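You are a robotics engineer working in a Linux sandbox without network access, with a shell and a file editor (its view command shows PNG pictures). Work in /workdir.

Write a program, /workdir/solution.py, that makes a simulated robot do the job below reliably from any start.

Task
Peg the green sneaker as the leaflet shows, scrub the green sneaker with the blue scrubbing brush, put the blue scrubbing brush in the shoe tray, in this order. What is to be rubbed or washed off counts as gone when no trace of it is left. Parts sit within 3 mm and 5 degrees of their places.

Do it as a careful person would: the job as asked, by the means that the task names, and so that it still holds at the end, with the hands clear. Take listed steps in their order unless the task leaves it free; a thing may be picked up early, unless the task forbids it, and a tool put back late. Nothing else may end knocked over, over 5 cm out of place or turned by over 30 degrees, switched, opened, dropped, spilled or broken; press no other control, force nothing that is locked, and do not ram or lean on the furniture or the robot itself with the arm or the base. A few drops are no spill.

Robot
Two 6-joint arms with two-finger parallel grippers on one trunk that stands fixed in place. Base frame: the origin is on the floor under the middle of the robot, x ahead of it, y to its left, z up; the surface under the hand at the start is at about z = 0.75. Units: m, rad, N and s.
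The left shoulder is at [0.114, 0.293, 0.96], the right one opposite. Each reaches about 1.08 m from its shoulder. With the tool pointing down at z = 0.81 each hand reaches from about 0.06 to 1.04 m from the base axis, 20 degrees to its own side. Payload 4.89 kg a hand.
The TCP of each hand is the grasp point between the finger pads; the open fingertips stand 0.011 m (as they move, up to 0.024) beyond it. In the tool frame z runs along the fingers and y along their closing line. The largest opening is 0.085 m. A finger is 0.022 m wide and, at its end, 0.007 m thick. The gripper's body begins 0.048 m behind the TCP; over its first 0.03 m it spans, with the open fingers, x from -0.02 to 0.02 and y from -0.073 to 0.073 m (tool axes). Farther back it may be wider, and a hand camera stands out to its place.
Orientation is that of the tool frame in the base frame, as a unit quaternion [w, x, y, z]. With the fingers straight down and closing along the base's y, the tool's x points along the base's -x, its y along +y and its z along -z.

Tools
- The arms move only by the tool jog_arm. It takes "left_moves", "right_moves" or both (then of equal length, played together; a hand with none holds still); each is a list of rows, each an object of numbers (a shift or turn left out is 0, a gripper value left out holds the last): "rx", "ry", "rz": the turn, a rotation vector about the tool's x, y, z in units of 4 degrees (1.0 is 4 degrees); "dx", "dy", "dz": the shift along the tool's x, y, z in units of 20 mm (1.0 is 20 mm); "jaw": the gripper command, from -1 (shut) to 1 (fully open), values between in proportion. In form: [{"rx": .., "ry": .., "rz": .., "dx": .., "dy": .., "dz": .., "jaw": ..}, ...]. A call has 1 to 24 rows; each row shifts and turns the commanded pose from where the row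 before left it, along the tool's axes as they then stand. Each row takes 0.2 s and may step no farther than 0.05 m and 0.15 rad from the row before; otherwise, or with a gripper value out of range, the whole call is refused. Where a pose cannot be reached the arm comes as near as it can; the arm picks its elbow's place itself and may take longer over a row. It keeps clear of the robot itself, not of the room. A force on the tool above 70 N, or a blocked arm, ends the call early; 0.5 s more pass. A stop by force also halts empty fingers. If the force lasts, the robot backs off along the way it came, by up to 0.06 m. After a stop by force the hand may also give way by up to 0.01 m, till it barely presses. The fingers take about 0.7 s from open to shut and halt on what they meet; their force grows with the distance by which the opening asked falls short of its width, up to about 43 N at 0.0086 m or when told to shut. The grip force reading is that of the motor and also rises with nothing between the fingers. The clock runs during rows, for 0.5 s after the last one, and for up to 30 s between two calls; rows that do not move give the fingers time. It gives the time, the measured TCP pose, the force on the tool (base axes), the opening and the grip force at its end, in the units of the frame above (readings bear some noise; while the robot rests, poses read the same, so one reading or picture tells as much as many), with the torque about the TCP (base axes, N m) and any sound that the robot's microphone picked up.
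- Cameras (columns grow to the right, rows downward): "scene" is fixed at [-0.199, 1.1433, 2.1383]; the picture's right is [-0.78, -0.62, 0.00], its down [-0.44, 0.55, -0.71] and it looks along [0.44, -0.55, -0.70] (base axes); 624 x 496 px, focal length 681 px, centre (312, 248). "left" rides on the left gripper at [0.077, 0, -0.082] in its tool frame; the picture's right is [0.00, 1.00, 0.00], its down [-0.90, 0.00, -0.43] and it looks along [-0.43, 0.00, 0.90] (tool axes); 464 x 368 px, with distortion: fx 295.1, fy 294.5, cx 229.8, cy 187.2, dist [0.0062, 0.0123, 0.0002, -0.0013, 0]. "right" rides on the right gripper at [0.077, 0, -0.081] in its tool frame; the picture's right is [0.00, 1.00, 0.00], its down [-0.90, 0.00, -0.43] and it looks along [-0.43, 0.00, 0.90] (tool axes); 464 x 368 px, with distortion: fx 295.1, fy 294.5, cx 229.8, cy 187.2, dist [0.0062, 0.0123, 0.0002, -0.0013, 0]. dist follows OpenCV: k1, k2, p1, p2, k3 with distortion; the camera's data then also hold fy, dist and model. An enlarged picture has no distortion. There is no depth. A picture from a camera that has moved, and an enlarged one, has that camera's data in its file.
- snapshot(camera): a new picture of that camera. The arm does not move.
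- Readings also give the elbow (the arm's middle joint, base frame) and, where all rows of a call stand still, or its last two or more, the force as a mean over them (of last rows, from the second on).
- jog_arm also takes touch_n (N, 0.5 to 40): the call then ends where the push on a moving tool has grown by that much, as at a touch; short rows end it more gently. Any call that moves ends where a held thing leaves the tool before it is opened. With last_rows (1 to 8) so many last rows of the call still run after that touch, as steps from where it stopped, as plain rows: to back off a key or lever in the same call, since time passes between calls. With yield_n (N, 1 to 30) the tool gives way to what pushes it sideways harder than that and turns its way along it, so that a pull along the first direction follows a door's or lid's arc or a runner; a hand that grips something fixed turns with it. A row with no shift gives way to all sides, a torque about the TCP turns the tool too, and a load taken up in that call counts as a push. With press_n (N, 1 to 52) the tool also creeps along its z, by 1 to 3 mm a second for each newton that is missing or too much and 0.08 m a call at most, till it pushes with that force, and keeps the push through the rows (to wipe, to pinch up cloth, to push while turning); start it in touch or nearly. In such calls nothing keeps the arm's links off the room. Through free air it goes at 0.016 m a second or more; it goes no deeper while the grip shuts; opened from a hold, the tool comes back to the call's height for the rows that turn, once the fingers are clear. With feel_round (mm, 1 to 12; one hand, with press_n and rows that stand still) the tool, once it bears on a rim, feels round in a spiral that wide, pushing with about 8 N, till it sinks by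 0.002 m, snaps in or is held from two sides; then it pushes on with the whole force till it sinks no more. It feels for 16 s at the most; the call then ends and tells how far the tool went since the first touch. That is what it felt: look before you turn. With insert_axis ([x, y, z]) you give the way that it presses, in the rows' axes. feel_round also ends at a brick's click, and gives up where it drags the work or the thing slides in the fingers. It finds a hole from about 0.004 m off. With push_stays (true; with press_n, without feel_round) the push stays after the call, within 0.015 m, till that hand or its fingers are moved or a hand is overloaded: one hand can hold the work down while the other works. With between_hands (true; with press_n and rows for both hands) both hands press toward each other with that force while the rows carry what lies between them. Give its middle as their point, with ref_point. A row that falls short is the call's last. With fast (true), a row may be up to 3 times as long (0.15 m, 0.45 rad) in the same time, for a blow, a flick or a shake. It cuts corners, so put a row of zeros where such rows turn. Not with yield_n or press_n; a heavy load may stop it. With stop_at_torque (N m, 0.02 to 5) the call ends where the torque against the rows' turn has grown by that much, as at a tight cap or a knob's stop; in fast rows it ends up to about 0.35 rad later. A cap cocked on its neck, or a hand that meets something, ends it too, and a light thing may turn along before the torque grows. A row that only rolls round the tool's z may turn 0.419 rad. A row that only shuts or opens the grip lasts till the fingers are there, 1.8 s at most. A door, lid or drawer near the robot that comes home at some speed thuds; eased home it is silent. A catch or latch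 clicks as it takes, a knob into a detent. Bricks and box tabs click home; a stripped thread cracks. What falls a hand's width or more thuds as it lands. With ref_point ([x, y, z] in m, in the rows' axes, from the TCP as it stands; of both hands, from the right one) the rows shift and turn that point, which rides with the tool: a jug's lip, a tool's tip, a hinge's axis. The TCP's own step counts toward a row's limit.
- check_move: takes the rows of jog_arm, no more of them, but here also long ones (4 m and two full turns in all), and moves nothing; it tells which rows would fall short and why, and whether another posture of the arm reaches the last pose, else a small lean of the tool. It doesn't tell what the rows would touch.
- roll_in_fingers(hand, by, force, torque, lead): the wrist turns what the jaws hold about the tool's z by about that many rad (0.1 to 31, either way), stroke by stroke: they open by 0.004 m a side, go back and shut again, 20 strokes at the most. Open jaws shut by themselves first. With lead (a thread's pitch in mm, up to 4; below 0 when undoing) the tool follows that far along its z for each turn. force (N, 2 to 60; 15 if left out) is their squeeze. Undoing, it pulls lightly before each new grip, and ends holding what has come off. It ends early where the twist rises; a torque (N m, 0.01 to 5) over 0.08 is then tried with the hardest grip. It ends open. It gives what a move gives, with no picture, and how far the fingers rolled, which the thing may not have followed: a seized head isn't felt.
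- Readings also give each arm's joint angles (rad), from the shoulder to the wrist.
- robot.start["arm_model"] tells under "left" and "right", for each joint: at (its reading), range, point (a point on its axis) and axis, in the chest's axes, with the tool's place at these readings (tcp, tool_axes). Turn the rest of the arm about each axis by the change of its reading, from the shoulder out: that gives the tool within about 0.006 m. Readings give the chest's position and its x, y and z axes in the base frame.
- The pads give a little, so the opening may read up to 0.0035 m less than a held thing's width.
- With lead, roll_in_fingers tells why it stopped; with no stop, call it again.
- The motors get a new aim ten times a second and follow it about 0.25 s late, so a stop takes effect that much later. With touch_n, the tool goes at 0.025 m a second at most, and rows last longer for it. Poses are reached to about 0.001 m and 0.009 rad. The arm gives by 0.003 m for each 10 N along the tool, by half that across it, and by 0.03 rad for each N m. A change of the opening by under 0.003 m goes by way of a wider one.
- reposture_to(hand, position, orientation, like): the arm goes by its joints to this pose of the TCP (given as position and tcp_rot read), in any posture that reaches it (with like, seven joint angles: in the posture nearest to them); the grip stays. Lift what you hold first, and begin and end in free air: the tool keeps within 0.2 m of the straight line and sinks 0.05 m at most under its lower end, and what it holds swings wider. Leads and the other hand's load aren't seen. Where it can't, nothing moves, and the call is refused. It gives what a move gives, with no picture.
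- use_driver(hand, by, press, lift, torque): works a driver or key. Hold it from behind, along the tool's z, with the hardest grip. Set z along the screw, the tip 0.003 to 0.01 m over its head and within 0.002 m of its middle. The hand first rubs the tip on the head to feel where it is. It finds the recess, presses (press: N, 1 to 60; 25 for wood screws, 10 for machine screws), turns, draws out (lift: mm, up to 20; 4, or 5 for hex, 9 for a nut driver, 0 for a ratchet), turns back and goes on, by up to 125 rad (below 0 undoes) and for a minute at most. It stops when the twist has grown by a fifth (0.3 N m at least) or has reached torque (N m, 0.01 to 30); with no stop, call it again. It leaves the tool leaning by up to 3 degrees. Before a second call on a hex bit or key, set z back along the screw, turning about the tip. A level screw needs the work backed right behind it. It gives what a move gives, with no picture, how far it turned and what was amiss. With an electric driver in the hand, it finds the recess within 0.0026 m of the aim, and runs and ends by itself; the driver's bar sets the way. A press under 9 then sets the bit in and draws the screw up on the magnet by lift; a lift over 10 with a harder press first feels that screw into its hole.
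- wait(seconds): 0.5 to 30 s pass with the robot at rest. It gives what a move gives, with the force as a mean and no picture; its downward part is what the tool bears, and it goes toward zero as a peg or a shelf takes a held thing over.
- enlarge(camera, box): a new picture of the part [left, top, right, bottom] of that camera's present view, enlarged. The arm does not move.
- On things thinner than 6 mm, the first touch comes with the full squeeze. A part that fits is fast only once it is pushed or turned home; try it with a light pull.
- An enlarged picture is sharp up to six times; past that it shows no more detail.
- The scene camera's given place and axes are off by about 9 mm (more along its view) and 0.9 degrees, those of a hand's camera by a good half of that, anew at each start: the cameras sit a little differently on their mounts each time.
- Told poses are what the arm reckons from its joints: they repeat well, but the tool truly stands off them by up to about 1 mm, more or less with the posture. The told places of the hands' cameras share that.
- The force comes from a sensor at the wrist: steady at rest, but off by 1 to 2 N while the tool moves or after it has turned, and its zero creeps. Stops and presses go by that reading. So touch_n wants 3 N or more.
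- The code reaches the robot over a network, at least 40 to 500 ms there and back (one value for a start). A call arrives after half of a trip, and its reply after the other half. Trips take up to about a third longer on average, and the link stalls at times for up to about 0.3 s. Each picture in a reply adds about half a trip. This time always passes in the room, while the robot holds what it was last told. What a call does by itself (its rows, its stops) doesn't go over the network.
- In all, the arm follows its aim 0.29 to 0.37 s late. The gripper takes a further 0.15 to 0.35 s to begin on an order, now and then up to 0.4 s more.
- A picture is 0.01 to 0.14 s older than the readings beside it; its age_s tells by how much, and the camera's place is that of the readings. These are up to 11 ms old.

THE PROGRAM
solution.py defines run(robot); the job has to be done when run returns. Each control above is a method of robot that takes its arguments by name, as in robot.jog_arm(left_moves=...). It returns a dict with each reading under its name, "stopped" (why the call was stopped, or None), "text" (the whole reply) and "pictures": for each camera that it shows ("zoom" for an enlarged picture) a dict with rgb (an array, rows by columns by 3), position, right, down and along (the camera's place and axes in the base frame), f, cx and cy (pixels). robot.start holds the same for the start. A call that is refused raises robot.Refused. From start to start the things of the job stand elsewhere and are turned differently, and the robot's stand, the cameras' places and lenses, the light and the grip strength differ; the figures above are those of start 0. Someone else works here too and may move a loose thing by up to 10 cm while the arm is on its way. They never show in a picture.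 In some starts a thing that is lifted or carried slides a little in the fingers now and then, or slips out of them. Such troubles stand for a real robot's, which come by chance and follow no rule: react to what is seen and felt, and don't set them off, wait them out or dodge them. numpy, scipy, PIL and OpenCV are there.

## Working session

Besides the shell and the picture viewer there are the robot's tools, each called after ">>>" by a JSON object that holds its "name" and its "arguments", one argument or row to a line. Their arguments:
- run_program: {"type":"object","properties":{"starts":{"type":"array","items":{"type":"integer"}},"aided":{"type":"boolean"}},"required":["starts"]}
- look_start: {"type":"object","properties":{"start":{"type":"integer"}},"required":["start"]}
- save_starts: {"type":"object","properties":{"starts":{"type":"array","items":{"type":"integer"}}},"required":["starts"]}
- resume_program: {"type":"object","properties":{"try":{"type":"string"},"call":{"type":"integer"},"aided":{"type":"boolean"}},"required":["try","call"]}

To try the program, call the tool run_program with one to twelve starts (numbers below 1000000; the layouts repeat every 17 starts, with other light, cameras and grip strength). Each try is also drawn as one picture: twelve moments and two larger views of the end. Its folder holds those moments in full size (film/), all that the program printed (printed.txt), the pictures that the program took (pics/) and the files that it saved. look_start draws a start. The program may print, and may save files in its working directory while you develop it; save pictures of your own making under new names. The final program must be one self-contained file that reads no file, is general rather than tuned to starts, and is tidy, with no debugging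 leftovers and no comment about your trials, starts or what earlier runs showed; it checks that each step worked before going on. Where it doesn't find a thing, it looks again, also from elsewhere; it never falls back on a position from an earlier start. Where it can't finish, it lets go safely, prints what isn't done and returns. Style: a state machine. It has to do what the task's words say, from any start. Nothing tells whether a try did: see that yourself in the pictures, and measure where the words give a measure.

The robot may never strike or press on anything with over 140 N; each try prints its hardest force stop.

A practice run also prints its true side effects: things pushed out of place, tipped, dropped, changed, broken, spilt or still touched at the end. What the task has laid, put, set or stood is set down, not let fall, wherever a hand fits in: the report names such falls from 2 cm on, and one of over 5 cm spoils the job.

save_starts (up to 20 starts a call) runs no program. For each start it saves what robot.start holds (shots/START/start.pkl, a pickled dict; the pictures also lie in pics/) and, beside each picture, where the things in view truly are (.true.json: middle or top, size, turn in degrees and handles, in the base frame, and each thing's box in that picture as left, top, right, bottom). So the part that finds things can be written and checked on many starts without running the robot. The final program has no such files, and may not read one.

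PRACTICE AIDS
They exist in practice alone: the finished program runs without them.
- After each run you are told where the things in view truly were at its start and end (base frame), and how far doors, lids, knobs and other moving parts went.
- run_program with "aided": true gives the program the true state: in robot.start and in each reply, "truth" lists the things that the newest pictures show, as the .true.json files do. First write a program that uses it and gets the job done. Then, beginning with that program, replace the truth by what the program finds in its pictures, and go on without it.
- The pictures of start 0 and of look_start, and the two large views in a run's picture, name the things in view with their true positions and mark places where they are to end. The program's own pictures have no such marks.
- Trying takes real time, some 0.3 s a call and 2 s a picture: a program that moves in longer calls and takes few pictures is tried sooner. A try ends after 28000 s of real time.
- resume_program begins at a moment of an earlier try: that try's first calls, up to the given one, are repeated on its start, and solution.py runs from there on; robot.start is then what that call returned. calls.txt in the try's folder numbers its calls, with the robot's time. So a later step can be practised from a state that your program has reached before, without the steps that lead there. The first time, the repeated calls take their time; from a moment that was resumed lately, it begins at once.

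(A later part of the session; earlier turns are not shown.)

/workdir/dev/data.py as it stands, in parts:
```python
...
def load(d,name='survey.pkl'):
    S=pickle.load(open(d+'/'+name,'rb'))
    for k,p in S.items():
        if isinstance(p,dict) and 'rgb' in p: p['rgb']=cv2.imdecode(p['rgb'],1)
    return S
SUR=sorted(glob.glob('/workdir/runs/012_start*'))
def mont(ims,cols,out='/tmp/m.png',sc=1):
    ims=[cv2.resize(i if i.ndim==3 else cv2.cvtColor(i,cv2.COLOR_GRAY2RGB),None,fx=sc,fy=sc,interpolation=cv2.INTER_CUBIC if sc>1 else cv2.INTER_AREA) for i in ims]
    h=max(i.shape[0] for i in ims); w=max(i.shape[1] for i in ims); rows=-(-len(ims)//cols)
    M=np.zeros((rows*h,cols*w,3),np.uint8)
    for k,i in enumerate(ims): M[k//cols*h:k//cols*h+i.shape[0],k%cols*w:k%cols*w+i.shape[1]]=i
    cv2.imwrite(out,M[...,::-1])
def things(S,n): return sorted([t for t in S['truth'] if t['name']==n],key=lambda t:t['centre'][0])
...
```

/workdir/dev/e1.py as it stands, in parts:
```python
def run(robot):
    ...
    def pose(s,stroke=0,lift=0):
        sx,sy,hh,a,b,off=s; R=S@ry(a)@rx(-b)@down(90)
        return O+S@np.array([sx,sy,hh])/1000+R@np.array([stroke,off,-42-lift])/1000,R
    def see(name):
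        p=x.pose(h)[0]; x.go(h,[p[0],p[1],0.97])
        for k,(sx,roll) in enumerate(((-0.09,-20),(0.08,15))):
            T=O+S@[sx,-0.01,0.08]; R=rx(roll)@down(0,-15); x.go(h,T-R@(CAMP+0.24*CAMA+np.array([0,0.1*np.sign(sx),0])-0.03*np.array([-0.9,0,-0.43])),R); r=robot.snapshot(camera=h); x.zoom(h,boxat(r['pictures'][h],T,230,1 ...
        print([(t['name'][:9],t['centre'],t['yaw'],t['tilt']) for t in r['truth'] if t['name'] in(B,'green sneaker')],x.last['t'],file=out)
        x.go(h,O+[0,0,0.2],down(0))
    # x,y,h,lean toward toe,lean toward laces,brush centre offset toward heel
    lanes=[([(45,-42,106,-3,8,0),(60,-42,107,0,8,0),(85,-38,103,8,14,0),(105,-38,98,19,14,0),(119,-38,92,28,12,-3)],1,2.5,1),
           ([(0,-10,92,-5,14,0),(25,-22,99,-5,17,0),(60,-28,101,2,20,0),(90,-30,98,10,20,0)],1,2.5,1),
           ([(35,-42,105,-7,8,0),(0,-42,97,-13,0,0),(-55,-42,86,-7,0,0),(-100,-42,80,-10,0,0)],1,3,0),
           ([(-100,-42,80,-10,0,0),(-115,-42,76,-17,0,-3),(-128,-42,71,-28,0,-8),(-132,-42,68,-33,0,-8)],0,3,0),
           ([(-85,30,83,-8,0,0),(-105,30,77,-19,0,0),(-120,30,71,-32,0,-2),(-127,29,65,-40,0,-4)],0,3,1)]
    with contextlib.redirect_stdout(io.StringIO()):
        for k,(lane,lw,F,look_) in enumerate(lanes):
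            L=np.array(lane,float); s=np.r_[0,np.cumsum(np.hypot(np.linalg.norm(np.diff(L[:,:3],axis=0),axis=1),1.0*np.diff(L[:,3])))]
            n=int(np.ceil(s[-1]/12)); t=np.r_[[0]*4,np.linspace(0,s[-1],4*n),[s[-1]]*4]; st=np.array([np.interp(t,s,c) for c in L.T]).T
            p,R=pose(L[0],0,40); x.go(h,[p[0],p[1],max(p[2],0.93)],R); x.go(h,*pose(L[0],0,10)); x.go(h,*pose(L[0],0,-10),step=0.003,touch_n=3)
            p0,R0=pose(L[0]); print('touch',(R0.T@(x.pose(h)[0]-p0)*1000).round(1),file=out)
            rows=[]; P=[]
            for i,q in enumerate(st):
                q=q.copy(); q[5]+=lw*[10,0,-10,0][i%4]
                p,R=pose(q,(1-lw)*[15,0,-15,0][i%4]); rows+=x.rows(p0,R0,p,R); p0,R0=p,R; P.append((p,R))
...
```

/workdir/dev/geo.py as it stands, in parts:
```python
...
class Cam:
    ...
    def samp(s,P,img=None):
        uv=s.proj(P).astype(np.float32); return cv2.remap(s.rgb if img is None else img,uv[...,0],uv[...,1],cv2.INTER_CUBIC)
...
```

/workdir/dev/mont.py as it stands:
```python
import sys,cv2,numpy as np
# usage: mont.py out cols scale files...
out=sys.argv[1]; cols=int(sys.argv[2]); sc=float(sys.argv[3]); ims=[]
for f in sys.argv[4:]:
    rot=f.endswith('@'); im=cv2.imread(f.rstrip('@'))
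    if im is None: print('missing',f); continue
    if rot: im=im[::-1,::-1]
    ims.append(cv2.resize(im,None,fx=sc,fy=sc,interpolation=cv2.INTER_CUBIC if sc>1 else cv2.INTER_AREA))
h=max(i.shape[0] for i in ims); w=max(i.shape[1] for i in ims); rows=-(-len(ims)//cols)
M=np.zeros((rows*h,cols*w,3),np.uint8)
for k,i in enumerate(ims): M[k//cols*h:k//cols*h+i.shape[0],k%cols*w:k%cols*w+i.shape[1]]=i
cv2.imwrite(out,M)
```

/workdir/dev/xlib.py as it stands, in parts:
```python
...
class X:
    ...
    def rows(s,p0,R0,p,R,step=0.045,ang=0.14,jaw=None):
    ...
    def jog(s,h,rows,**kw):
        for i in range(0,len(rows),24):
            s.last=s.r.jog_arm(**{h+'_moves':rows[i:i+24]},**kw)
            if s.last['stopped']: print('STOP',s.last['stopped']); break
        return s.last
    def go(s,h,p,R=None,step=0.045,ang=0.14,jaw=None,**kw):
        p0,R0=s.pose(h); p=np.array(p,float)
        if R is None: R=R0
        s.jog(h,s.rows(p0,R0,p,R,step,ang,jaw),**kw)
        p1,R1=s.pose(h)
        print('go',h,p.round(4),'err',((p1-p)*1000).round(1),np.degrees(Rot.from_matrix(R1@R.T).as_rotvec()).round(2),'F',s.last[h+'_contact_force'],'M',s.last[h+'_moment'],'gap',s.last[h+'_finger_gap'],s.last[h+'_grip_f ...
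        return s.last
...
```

View /tmp/m.png

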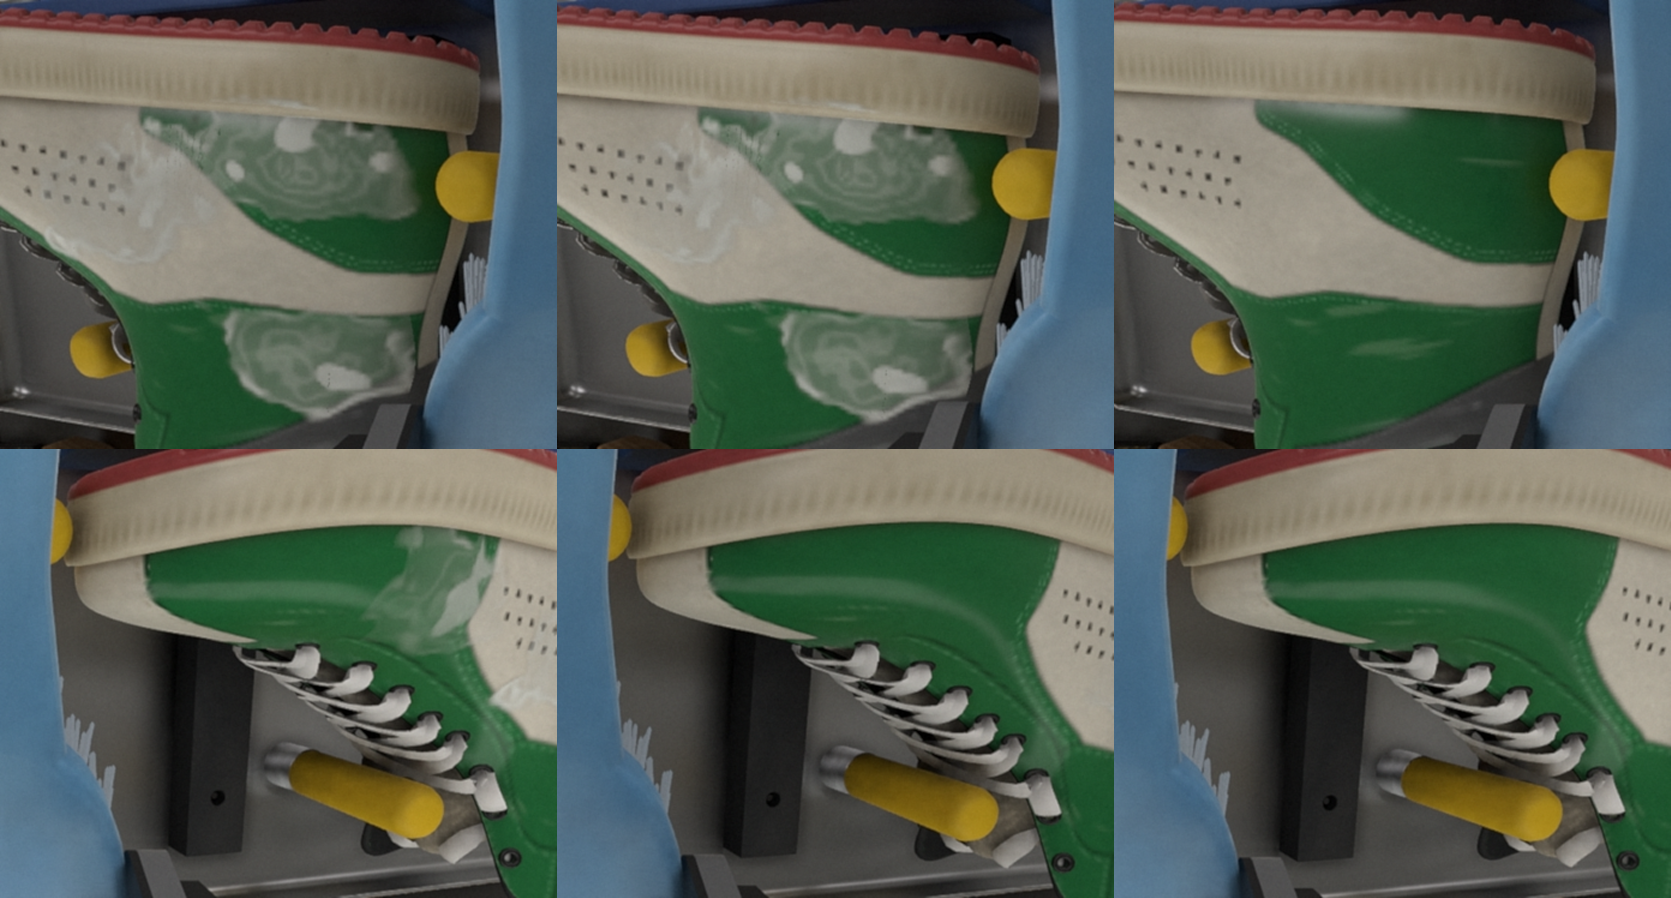

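```bash
cd /workdir/dev; python3 - <<'E'
s=open('e1.py').read()
a=s.index("    lanes=[(")
b=s.index("    with contextlib.redirect_stdout(io.StringIO()):\n        for k,(lane")
s=s[:a]+'''    pulls=[[(119,-40,93,28,8,-14),(119,-40,93,28,8,8),(105,-40,99,19,8,8),(85,-42,104,8,6,8),(60,-42,108,0,5,8),(35,-42,105,-7,5,8),(5,-42,98,-13,2,8)],
           [(119,-35,91,28,16,-14),(119,-35,91,28,16,8),(95,-31,98,12,20,8),(60,-28,101,2,20,8),(25,-22,99,-5,17,8),(0,-12,93,-5,14,8)]]
    def tt(): return [(t['centre'],t['yaw'],t['tilt']) for t in robot.snapshot(camera=h)['truth'] if t['name']=='green sneaker']
    with contextlib.redirect_stdout(io.StringIO()):
        for k in range(8):
            L=np.array(pulls[k%2],float); s=np.r_[0,np.cumsum(np.hypot(np.linalg.norm(np.diff(L[:,[0,1,2,5]],axis=0),axis=1),1.0*np.diff(L[:,3])))]
            t=np.linspace(0,s[-1],int(s[-1]/11)+2); st=np.array([np.interp(t,s,c) for c in L.T]).T
            p,R=pose(L[0],0,25); x.go(h,[p[0],p[1],max(p[2],0.93)],R); x.go(h,*pose(L[0],0,4))
            p0,R0=pose(L[0]); rows=[{}]*2
            for q in st[1:]:
                p,R=pose(q); rows+=x.rows(p0,R0,p,R); p0,R0=p,R
            r=x.jog(h,rows,press_n=3)
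            print(k,len(rows),tt(),(R.T@(x.pose(h)[0]-p)*1000).round(1),(R.T@r['left_contact_force']).round(1),r['t'],r['stopped'],file=out)
            x.go(h,[*x.pose(h)[0][:2],0.94])
            if k in (1,3,5,7): see('v%d'%k)
    lanes=[([(5,-42,98,-13,0,0),(-55,-42,86,-7,0,0),(-100,-42,80,-10,0,0)],1,3,0),
           ([(-5,-10,92,-5,14,0),(-30,-8,89,-5,8,0),(-70,-12,85,-7,3,0)],1,3,0),
           ([(-100,-42,80,-10,0,0),(-115,-42,76,-17,0,-3),(-128,-42,71,-28,0,-8),(-132,-42,68,-33,0,-8)],0,3,0),
           ([(-85,30,83,-8,0,0),(-105,30,77,-19,0,0),(-120,30,71,-32,0,-2),(-127,29,65,-40,0,-4)],0,3,1)]
'''+s[b:]
open('e1.py','w').write(s)
E
cat xlib.py e1.py > ../solution.py
```

```text
(no output)
```

>>> {"name": "resume_program", "arguments": {
  "try": "runs/010_start0",
  "call": 144,
  "aided": true
}}

```text
start 0: the program ran to its end; ended at 357 s after 114 calls; force stops 0; side effects: scrub brush is still touched; picture: runs/016_start0/film.png
truly, at the start (base frame, m): scrubbing cradle middle [0.615, 0.115, 0.779], turned -90.0 degrees; rest bar middle [0.789, 0.208, 0.763], turned 5.0 degrees; rest bar middle [0.842, 0.213, 0.763], turned 5.0 degrees; holding peg middle [0.888, 0.283, 0.802], turned -85.0 degrees; holding peg middle [0.894, 0.218, 0.802], turned -85.0 degrees; holding peg middle [0.9, 0.153, 0.802], turned -85.0 degrees; green sneaker middle [0.66, 0.446, 0.804], turned 0.0 degrees; blue scrubbing brush middle [0.575, -0.393, 0.765], turned -106.0 degrees; new stud middle [0.578, 0.623, 0.776], turned -90.0 degrees; shoe tray middle [0.66, 0.445, 0.756], turned -90.0 degrees; new stud middle [0.632, 0.623, 0.776], turned -90.0 degrees; worn stud middle [0.593, 0.813, 0.91], turned -90.0 degrees; new stud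 middle [0.578, 0.677, 0.776], turned -90.0 degrees
truly, at the end (base frame, m): scrubbing cradle middle [0.615, 0.115, 0.779], turned -90.0 degrees; rest bar middle [0.615, 0.064, 0.763], turned 90.0 degrees; rest bar middle [0.615, 0.215, 0.763], turned 90.0 degrees; holding peg middle [0.56, -0.049, 0.8], turned -87.0 degrees; holding peg middle [0.66, 0.111, 0.801], turned 134.0 degrees; holding peg middle [0.592, 0.278, 0.8], turned -115.0 degrees; green sneaker middle [0.611, 0.117, 0.822], turned -90.0 degrees; blue scrubbing brush middle [0.534, 0.117, 0.943], turned 180.0 degrees; shoe tray top [0.659, 0.447, 0.754], turned -90.0 degrees; black-bristled shoe brush middle [0.781, 0.02, 0.768], turned -108.0 degrees; soap pump middle [0.699, -0.498, 0.912], slid to -0.0 (shut 0.0, open 0.01); pump top middle [0.698, -0.494, 0.823], turned -90.0 degrees; peg board middle [0.843, 0.213, 0.763], turned -85.0 degrees; right red sneaker middle [0.735, -0.246, 0.801], turned -41.0 degrees; brass wire brush middle [0.772, -0.151, 0.76], turned -83.0 degrees; soap pump bottle middle [0.698, -0.494, 0.813], turned -90.0 degrees
truly, parts that move: soap pump slides from 0 (shut) to 10 (open) mm: -0 at the start, -0 to -0 on the way, -0 at the end
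0 16 [([0.613, 0.116, 0.822], -90.0, 89)] [-0.2 -2.2 -3.2] [-0.1 -7.6 -7.3] 202.2 None
1 16 [([0.612, 0.116, 0.822], -90.0, 89)] [ 0.7 -0.8 -0.8] [ 1.5 -3.7 -4.2] 211.9 None
[('green sne', [0.612, 0.116, 0.822], -90.0, 89), ('blue scru', [0.56, -0.098, 0.957], -176.0, 158)] 218.9
2 16 [([0.612, 0.117, 0.822], -90.0, 89)] [-0.2 -0.7 -3. ] [ 0.2 -7.7 -6.7] 227.3 None
3 16 [([0.612, 0.117, 0.822], -90.0, 89)] [ 1.2  0.4 -1. ] [ 0.9 -4.3 -3.9] 235.2 None
[('green sne', [0.612, 0.117, 0.822], -90.0, 89), ('blue scru', [0.559, -0.097, 0.959], -176.0, 158)] 242.2
4 16 [([0.612, 0.117, 0.822], -90.0, 89)] [-0.3 -1.2 -3.5] [-0.7 -8.5 -8.7] 250.6 None
5 16 [([0.612, 0.117, 0.822], -90.0, 89)] [ 1.   0.4 -1. ] [ 0.  -4.2 -3.9] 258.6 None
[('green sne', [0.612, 0.117, 0.822], -90.0, 89), ('blue scru', [0.558, -0.096, 0.958], -176.0, 158)] 266.2
6 16 [([0.612, 0.118, 0.822], -90.0, 89)] [ 0.7 -1.  -3.8] [ 0.1 -7.5 -8.4] 275.7 None
7 16 [([0.612, 0.118, 0.822], -90.0, 89)] [ 0.6 -0.  -1. ] [-0.1 -4.2 -4.2] 284.9 None
[('green sne', [0.612, 0.118, 0.822], -90.0, 89), ('blue scru', [0.559, -0.095, 0.957], -176.0, 158)] 293.5
touch [-0.7  0.4 -4.7]
[([0.611, 0.118, 0.822], -90.0, 89)] [-52. -42.] [ 0.3 -0.7 -5.3] [-0.1 -2.8 -2.5] 304.6 None
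[([0.611, 0.118, 0.822], -90.0, 89)] [-100.  -42.] [ 0.4 -0.9 -1.4] [ 0.4 -3.4 -3.4] 309.5 None
touch [-0.1  0.2 -1.2]
[([0.611, 0.118, 0.822], -90.0, 89)] [-59. -11.] [-0.7 -1.  -1.8] [ 1.1 -1.4 -3.5] 321.0 None
[([0.611, 0.118, 0.822], -90.0, 89)] [-70. -12.] [-1.1 -0.8 -1.1] [ 0.3 -1.8 -3.3] 323.4 None
touch [-0.3  0.3 -1.8]
[([0.611, 0.117, 0.822], -90.0, 89)] [-132.  -42.] [-0.8  0.2 -1.8] [-1.5  0.1 -1. ] 334.6 None
touch [-0.7 -0.2 -4.9]
[([0.611, 0.117, 0.822], -90.0, 89)] [-127.   29.] [-0.2 -2.  -4.2] [-1.9  0.5 -3.2] 346.1 None
[([0.611, 0.117, 0.822], -90.0, 89)] [-127.   29.] [-0.1 -2.  -4.3] [-0.7  0.6 -0.9] 347.7 None
[('green sne', [0.611, 0.117, 0.822], -90.0, 89), ('blue scru', [0.56, -0.097, 0.957], -176.0, 158)] 355.2
```

```bash
cd /workdir; python3 dev/mont.py /tmp/m.png 3 1.2 runs/016_start0/v[1357]1.png runs/016_start0/w3[01].png
```

```text
(no output)
```

View /tmp/m.png

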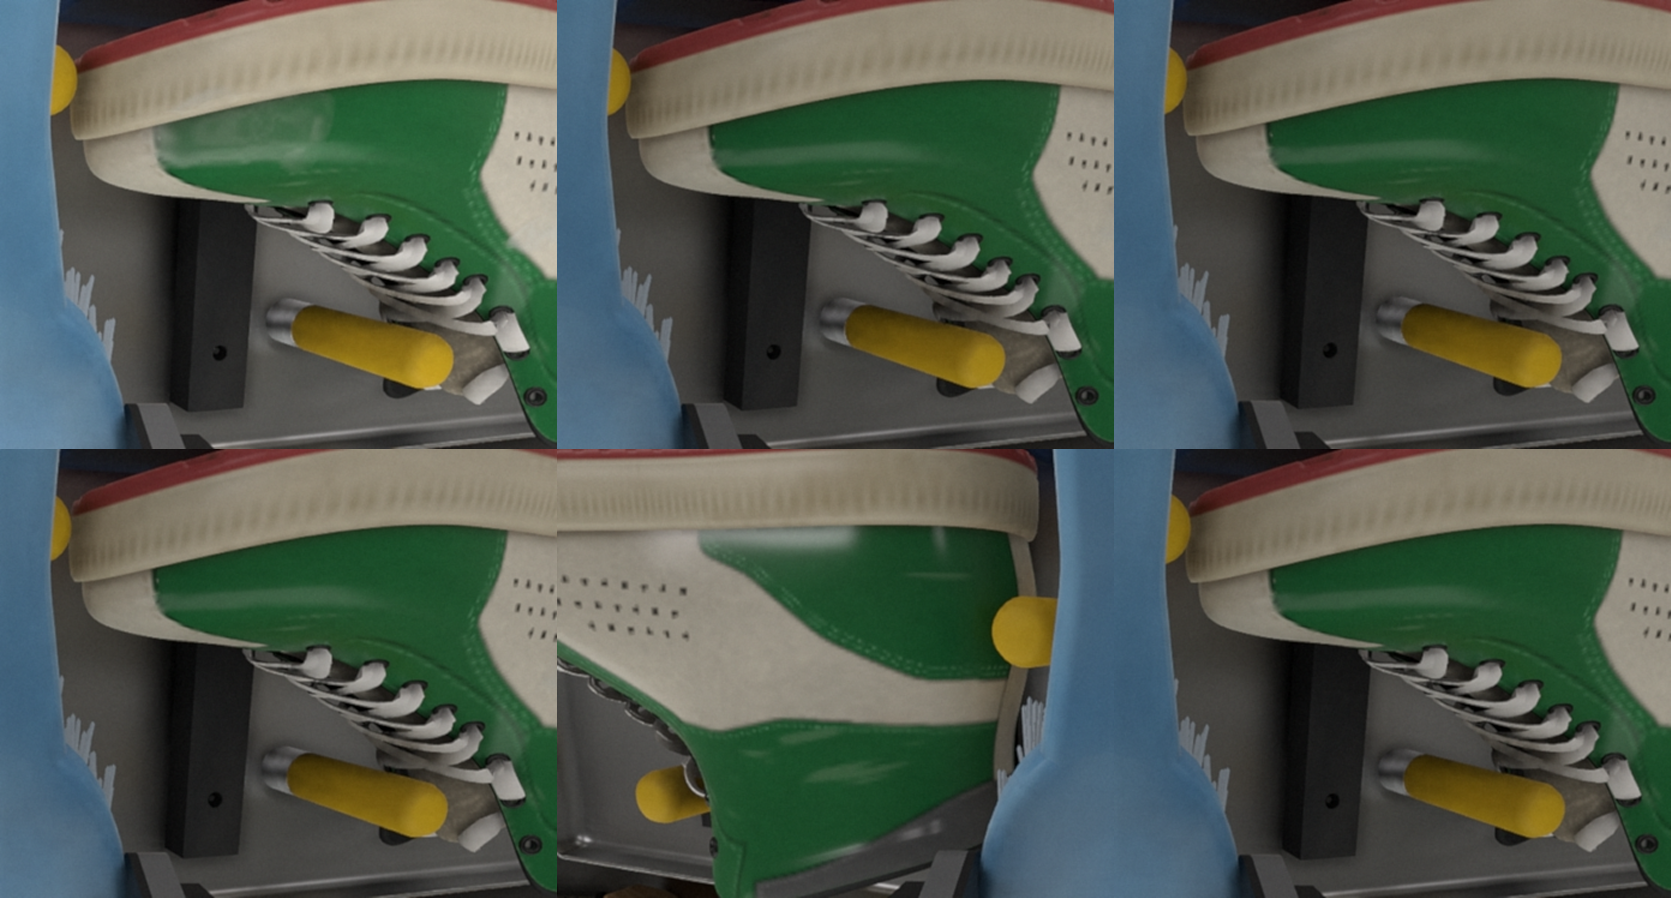

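View /workdir/runs/016_start0/film.png

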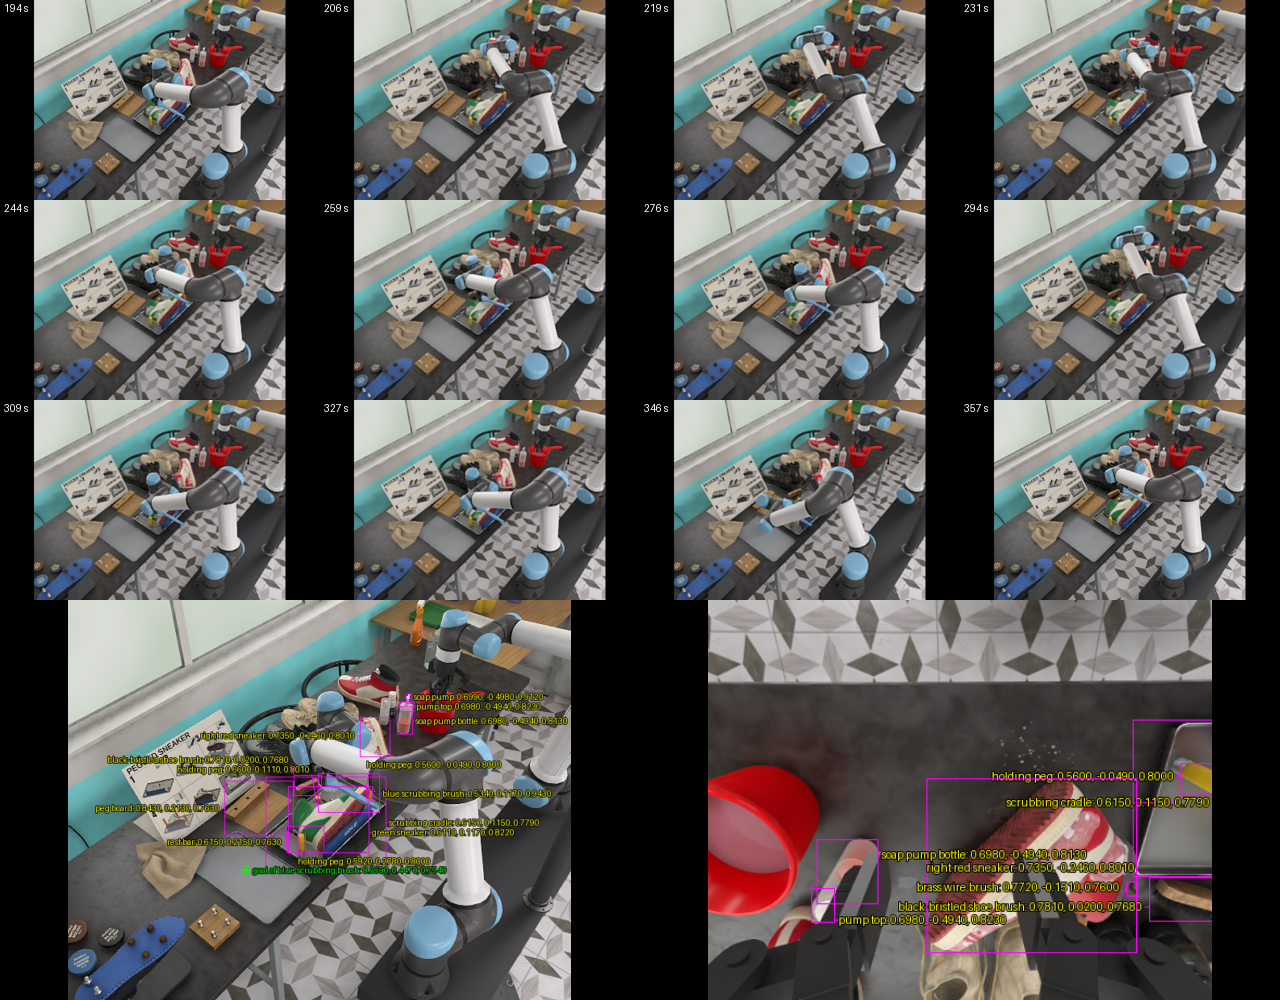

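```bash
cd /workdir/dev; ls ../runs/016_start0/film; python3 - <<'E'
from data import *
D=[load(SUR[i]) for i in (0,3,7,10)]
mont([S[n]['rgb'] for S in D for n in ('c0','c1','r0','r2')],4)
E
```

```text
00_194s.png
01_206s.png
02_219s.png
03_231s.png
04_244s.png
05_259s.png
06_276s.png
07_294s.png
08_309s.png
09_327s.png
10_346s.png
11_357s.png
```

View /tmp/m.png

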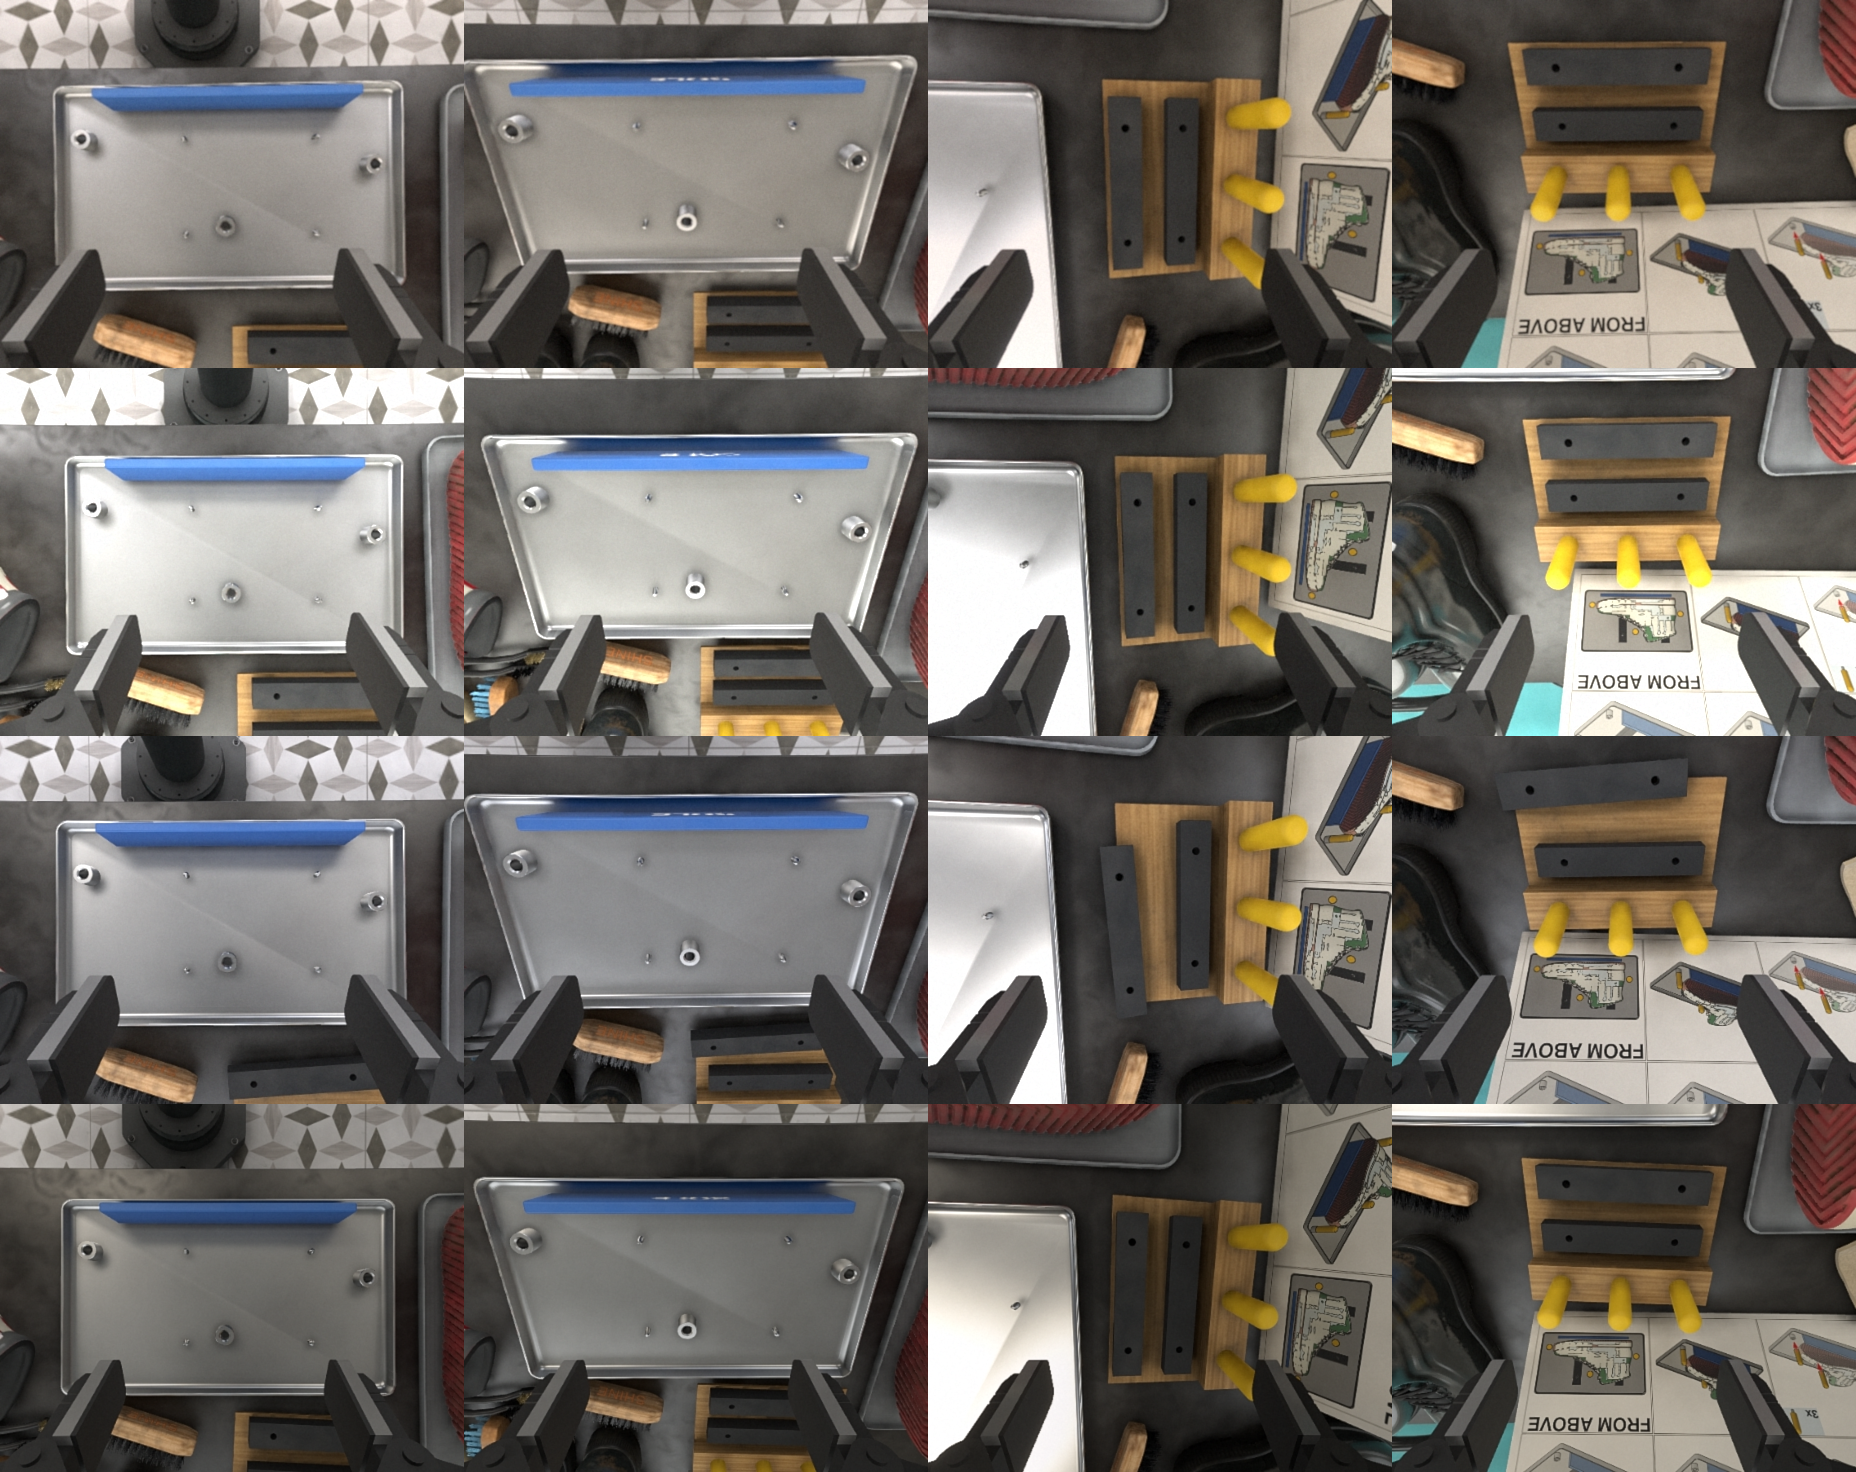

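```bash
cd /workdir/dev; cat ../runs/006_start0/printed.txt | tail -22 | cut -c1-170; cat > t14.py <<'E'
from geo import *
from data import *
cal=pickle.load(open('cal.pkl','rb')); ims=[]
S=load(SUR[1]); print([t for t in S['truth'] if t['name'] in('peg board','cradle leaflet','shoe tray')])
d=SUR[1]; t=things(S,'rest bar')[1]; o=np.array([*t['centre'][:2],0])
for n,z in (('r0',0.774),('r1',0.774),('r2',0.774),('r1',0.754)):
    c=Cam(S[n],cal[d]['x']); X,Y=np.meshgrid(np.arange(-90,110,.4),np.arange(110,-110,-.4)); im=c.samp(np.stack([X/1000,Y/1000,X*0+z],-1)+o)
    for x in range(-80,110,10):
        if x%20==0: cv2.putText(im,str(x),(int((x+90)*2.5)-10,12),0,0.4,(255,255,0))
        for y in range(-100,101,20): cv2.circle(im,(int((x+90)*2.5),int((110-y)*2.5)),1,(255,0,0),-1)
    ims.append(im)
mont(ims,4,'/tmp/m.png')
ims=[]
for d in SUR[:6]:
    S=load(d); t=things(S,'scrubbing cradle')[0]; R=Rot.from_euler('z',t['yaw'],degrees=True).as_matrix(); o=np.array([*t['centre'][:2],0])
    for n in ('c0','c1'):
      c=Cam(S[n],cal[d]['x'])
      for u,v,z in [(-164.7,-23.2,.774),(166,-56,.774),(4.8,45,.774),(-100.5,-55.5,.767),(52,55.5,.767),(-136,-96,.808),(136,-96,.808)]:
        X,Y=np.meshgrid(np.arange(-16,16,.25)+u,np.arange(16,-16,-.25)+v); im=c.samp(np.stack([X/1000,Y/1000,X*0+z],-1)@R.T+o); cv2.circle(im,(64,64),1,(255,0,0),-1); ims.append(im)
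mont(ims,14,'/tmp/m2.png')
E
python3 t14.py
```

```text
  TRUTH [([0.615, 0.064, 0.763], 90.0, 0), ([0.843, 0.213, 0.763], 5.0, 0)]
go left [0.8392 0.2454 0.9   ] err [ 0.4 -0.1  0.6] [ 0.33 -0.15 -0.22] F [1.5, 0.8, -1.0] M [-0.05, 0.26, -0.03] gap 0.042 0.0 t 39.0 []
go left [0.8392 0.2454 0.88  ] err [-0.6 -0.2  0.4] [-0.24 -0.09  0.27] F [1.9, 1.0, -0.3] M [-0.09, 0.31, -0.02] gap 0.042 0.1 t 39.9 []
STOP stopped in row 10 (left hand): the force on the tool changed by as much as was asked; the commanded pose now lies on the row's line, as far along as the tool got
go left [0.8392 0.2454 0.7815] err [ 0.7  0.  10.5] [-0.31 -0.34 -0.06] F [0.1, -0.1, 0.0] M [-0.02, 0.0, -0.01] gap 0.042 0.3 t 44.7 []
rest [0.8398, 0.2455, 0.7921] F [-0.3, 0.3, 0.5] M [-0.03, -0.04, -0.01] gap 0.042 0.1
  TRUTH [([0.888, 0.283, 0.802], -85.0, 0), ([0.894, 0.218, 0.802], -85.0, 0), ([0.9, 0.153, 0.802], -85.0, 0)]
grip 0.0 gap 0.03 42.9 F [0.1, 0.8, 3.3] [0.28, 0.03, -0.01] 48.0
rest [0.8396, 0.245, 0.793] F [0.0, 0.5, 3.2] M [0.19, 0.01, -0.03] gap 0.03 42.5
go left [0.8392 0.2454 0.88  ] err [-0.5  0.6 -1.1] [-0.18  0.32 -0.06] F [0.8, 0.3, -1.8] M [-0.02, 0.11, -0.02] gap 0.03 42.6 t 50.9 []
rest [0.8388, 0.246, 0.8788] F [0.3, 0.2, -1.7] M [-0.01, 0.04, -0.02] gap 0.03 42.7
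  TRUTH [([0.615, 0.064, 0.763], 90.0, 0), ([0.842, 0.214, 0.849], 5.0, 0)]
go left [0.583  0.2155 0.88  ] err [-0.  -0.6 -0.5] [-0.34  0.11  0.23] F [-1.3, -1.3, -1.3] M [0.12, -0.2, 0.01] gap 0.03 42.4 t 55.1 []
go left [0.583  0.2155 0.8   ] err [0.3 0.  0.4] [ 0.   -0.46  0.  ] F [-2.1, -2.1, -0.2] M [0.14, -0.31, -0.04] gap 0.03 42.6 t 56.7 []
go left [0.583  0.2155 0.8   ] err [ 0.4 -0.1  0.2] [ 0.34 -0.11 -0.11] F [-1.7, -1.9, -0.7] M [0.12, -0.32, -0.03] gap 0.03 43.3 t 57.7 []
rest [0.5834, 0.2154, 0.7999] F [-1.7, -1.6, -0.6] M [0.1, -0.29, -0.02] gap 0.03 42.5
STOP stopped in row 4 (left hand): the force on the tool changed by as much as was asked; the commanded pose now lies on the row's line, as far along as the tool got
go left [0.583  0.2155 0.775 ] err [ 0.1 -0.3 18. ] [0.11 0.34 0.  ] F [-0.9, -0.2, 0.1] M [0.04, -0.1, 0.01] gap 0.03 43.2 t 60.2 []
rest [0.5831, 0.2152, 0.793] F [0.3, 0.0, -0.1] M [0.0, 0.0, 0.01] gap 0.03 42.8
grip 0.045 gap 0.0451 0.1 F [0.1, 0.0, 0.1] [0.0, 0.02, -0.02] 62.6
go left [0.6  0.14 0.95] err [-0.8  0.2  0.6] [-0.23 -0.23  0.  ] F [-0.4, -0.1, -0.4] M [-0.01, -0.03, -0.01] gap 0.0451 0.0 t 64.5 []
  TRUTH [([0.615, 0.064, 0.763], 90.0, 0), ([0.615, 0.215, 0.763], 90.0, 0)]
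[{'name': 'shoe tray', 'centre': [0.71, 0.295, 0.756], 'size': [0.21, 0.34, 0.012], 'yaw': -90.0, 'tilt': 0, 'foot_top_z': [0.75, 0.762]}, {'name': 'peg board', 'centre': [0.886, 0.07, 0.763], 'size': [0.2, 0.147, 0.026], 'yaw': -90.0, 'tilt': 0, 'foot_top_z': [0.75, 0.776]}, {'name': 'cradle leaflet', 'centre': [1.073, 0.194, 0.883], 'size': [0.42, 0.193, 0.265], 'yaw': -89.0, 'tilt': 0, 'foot_top_z': [0.75, 1.015]}]
```

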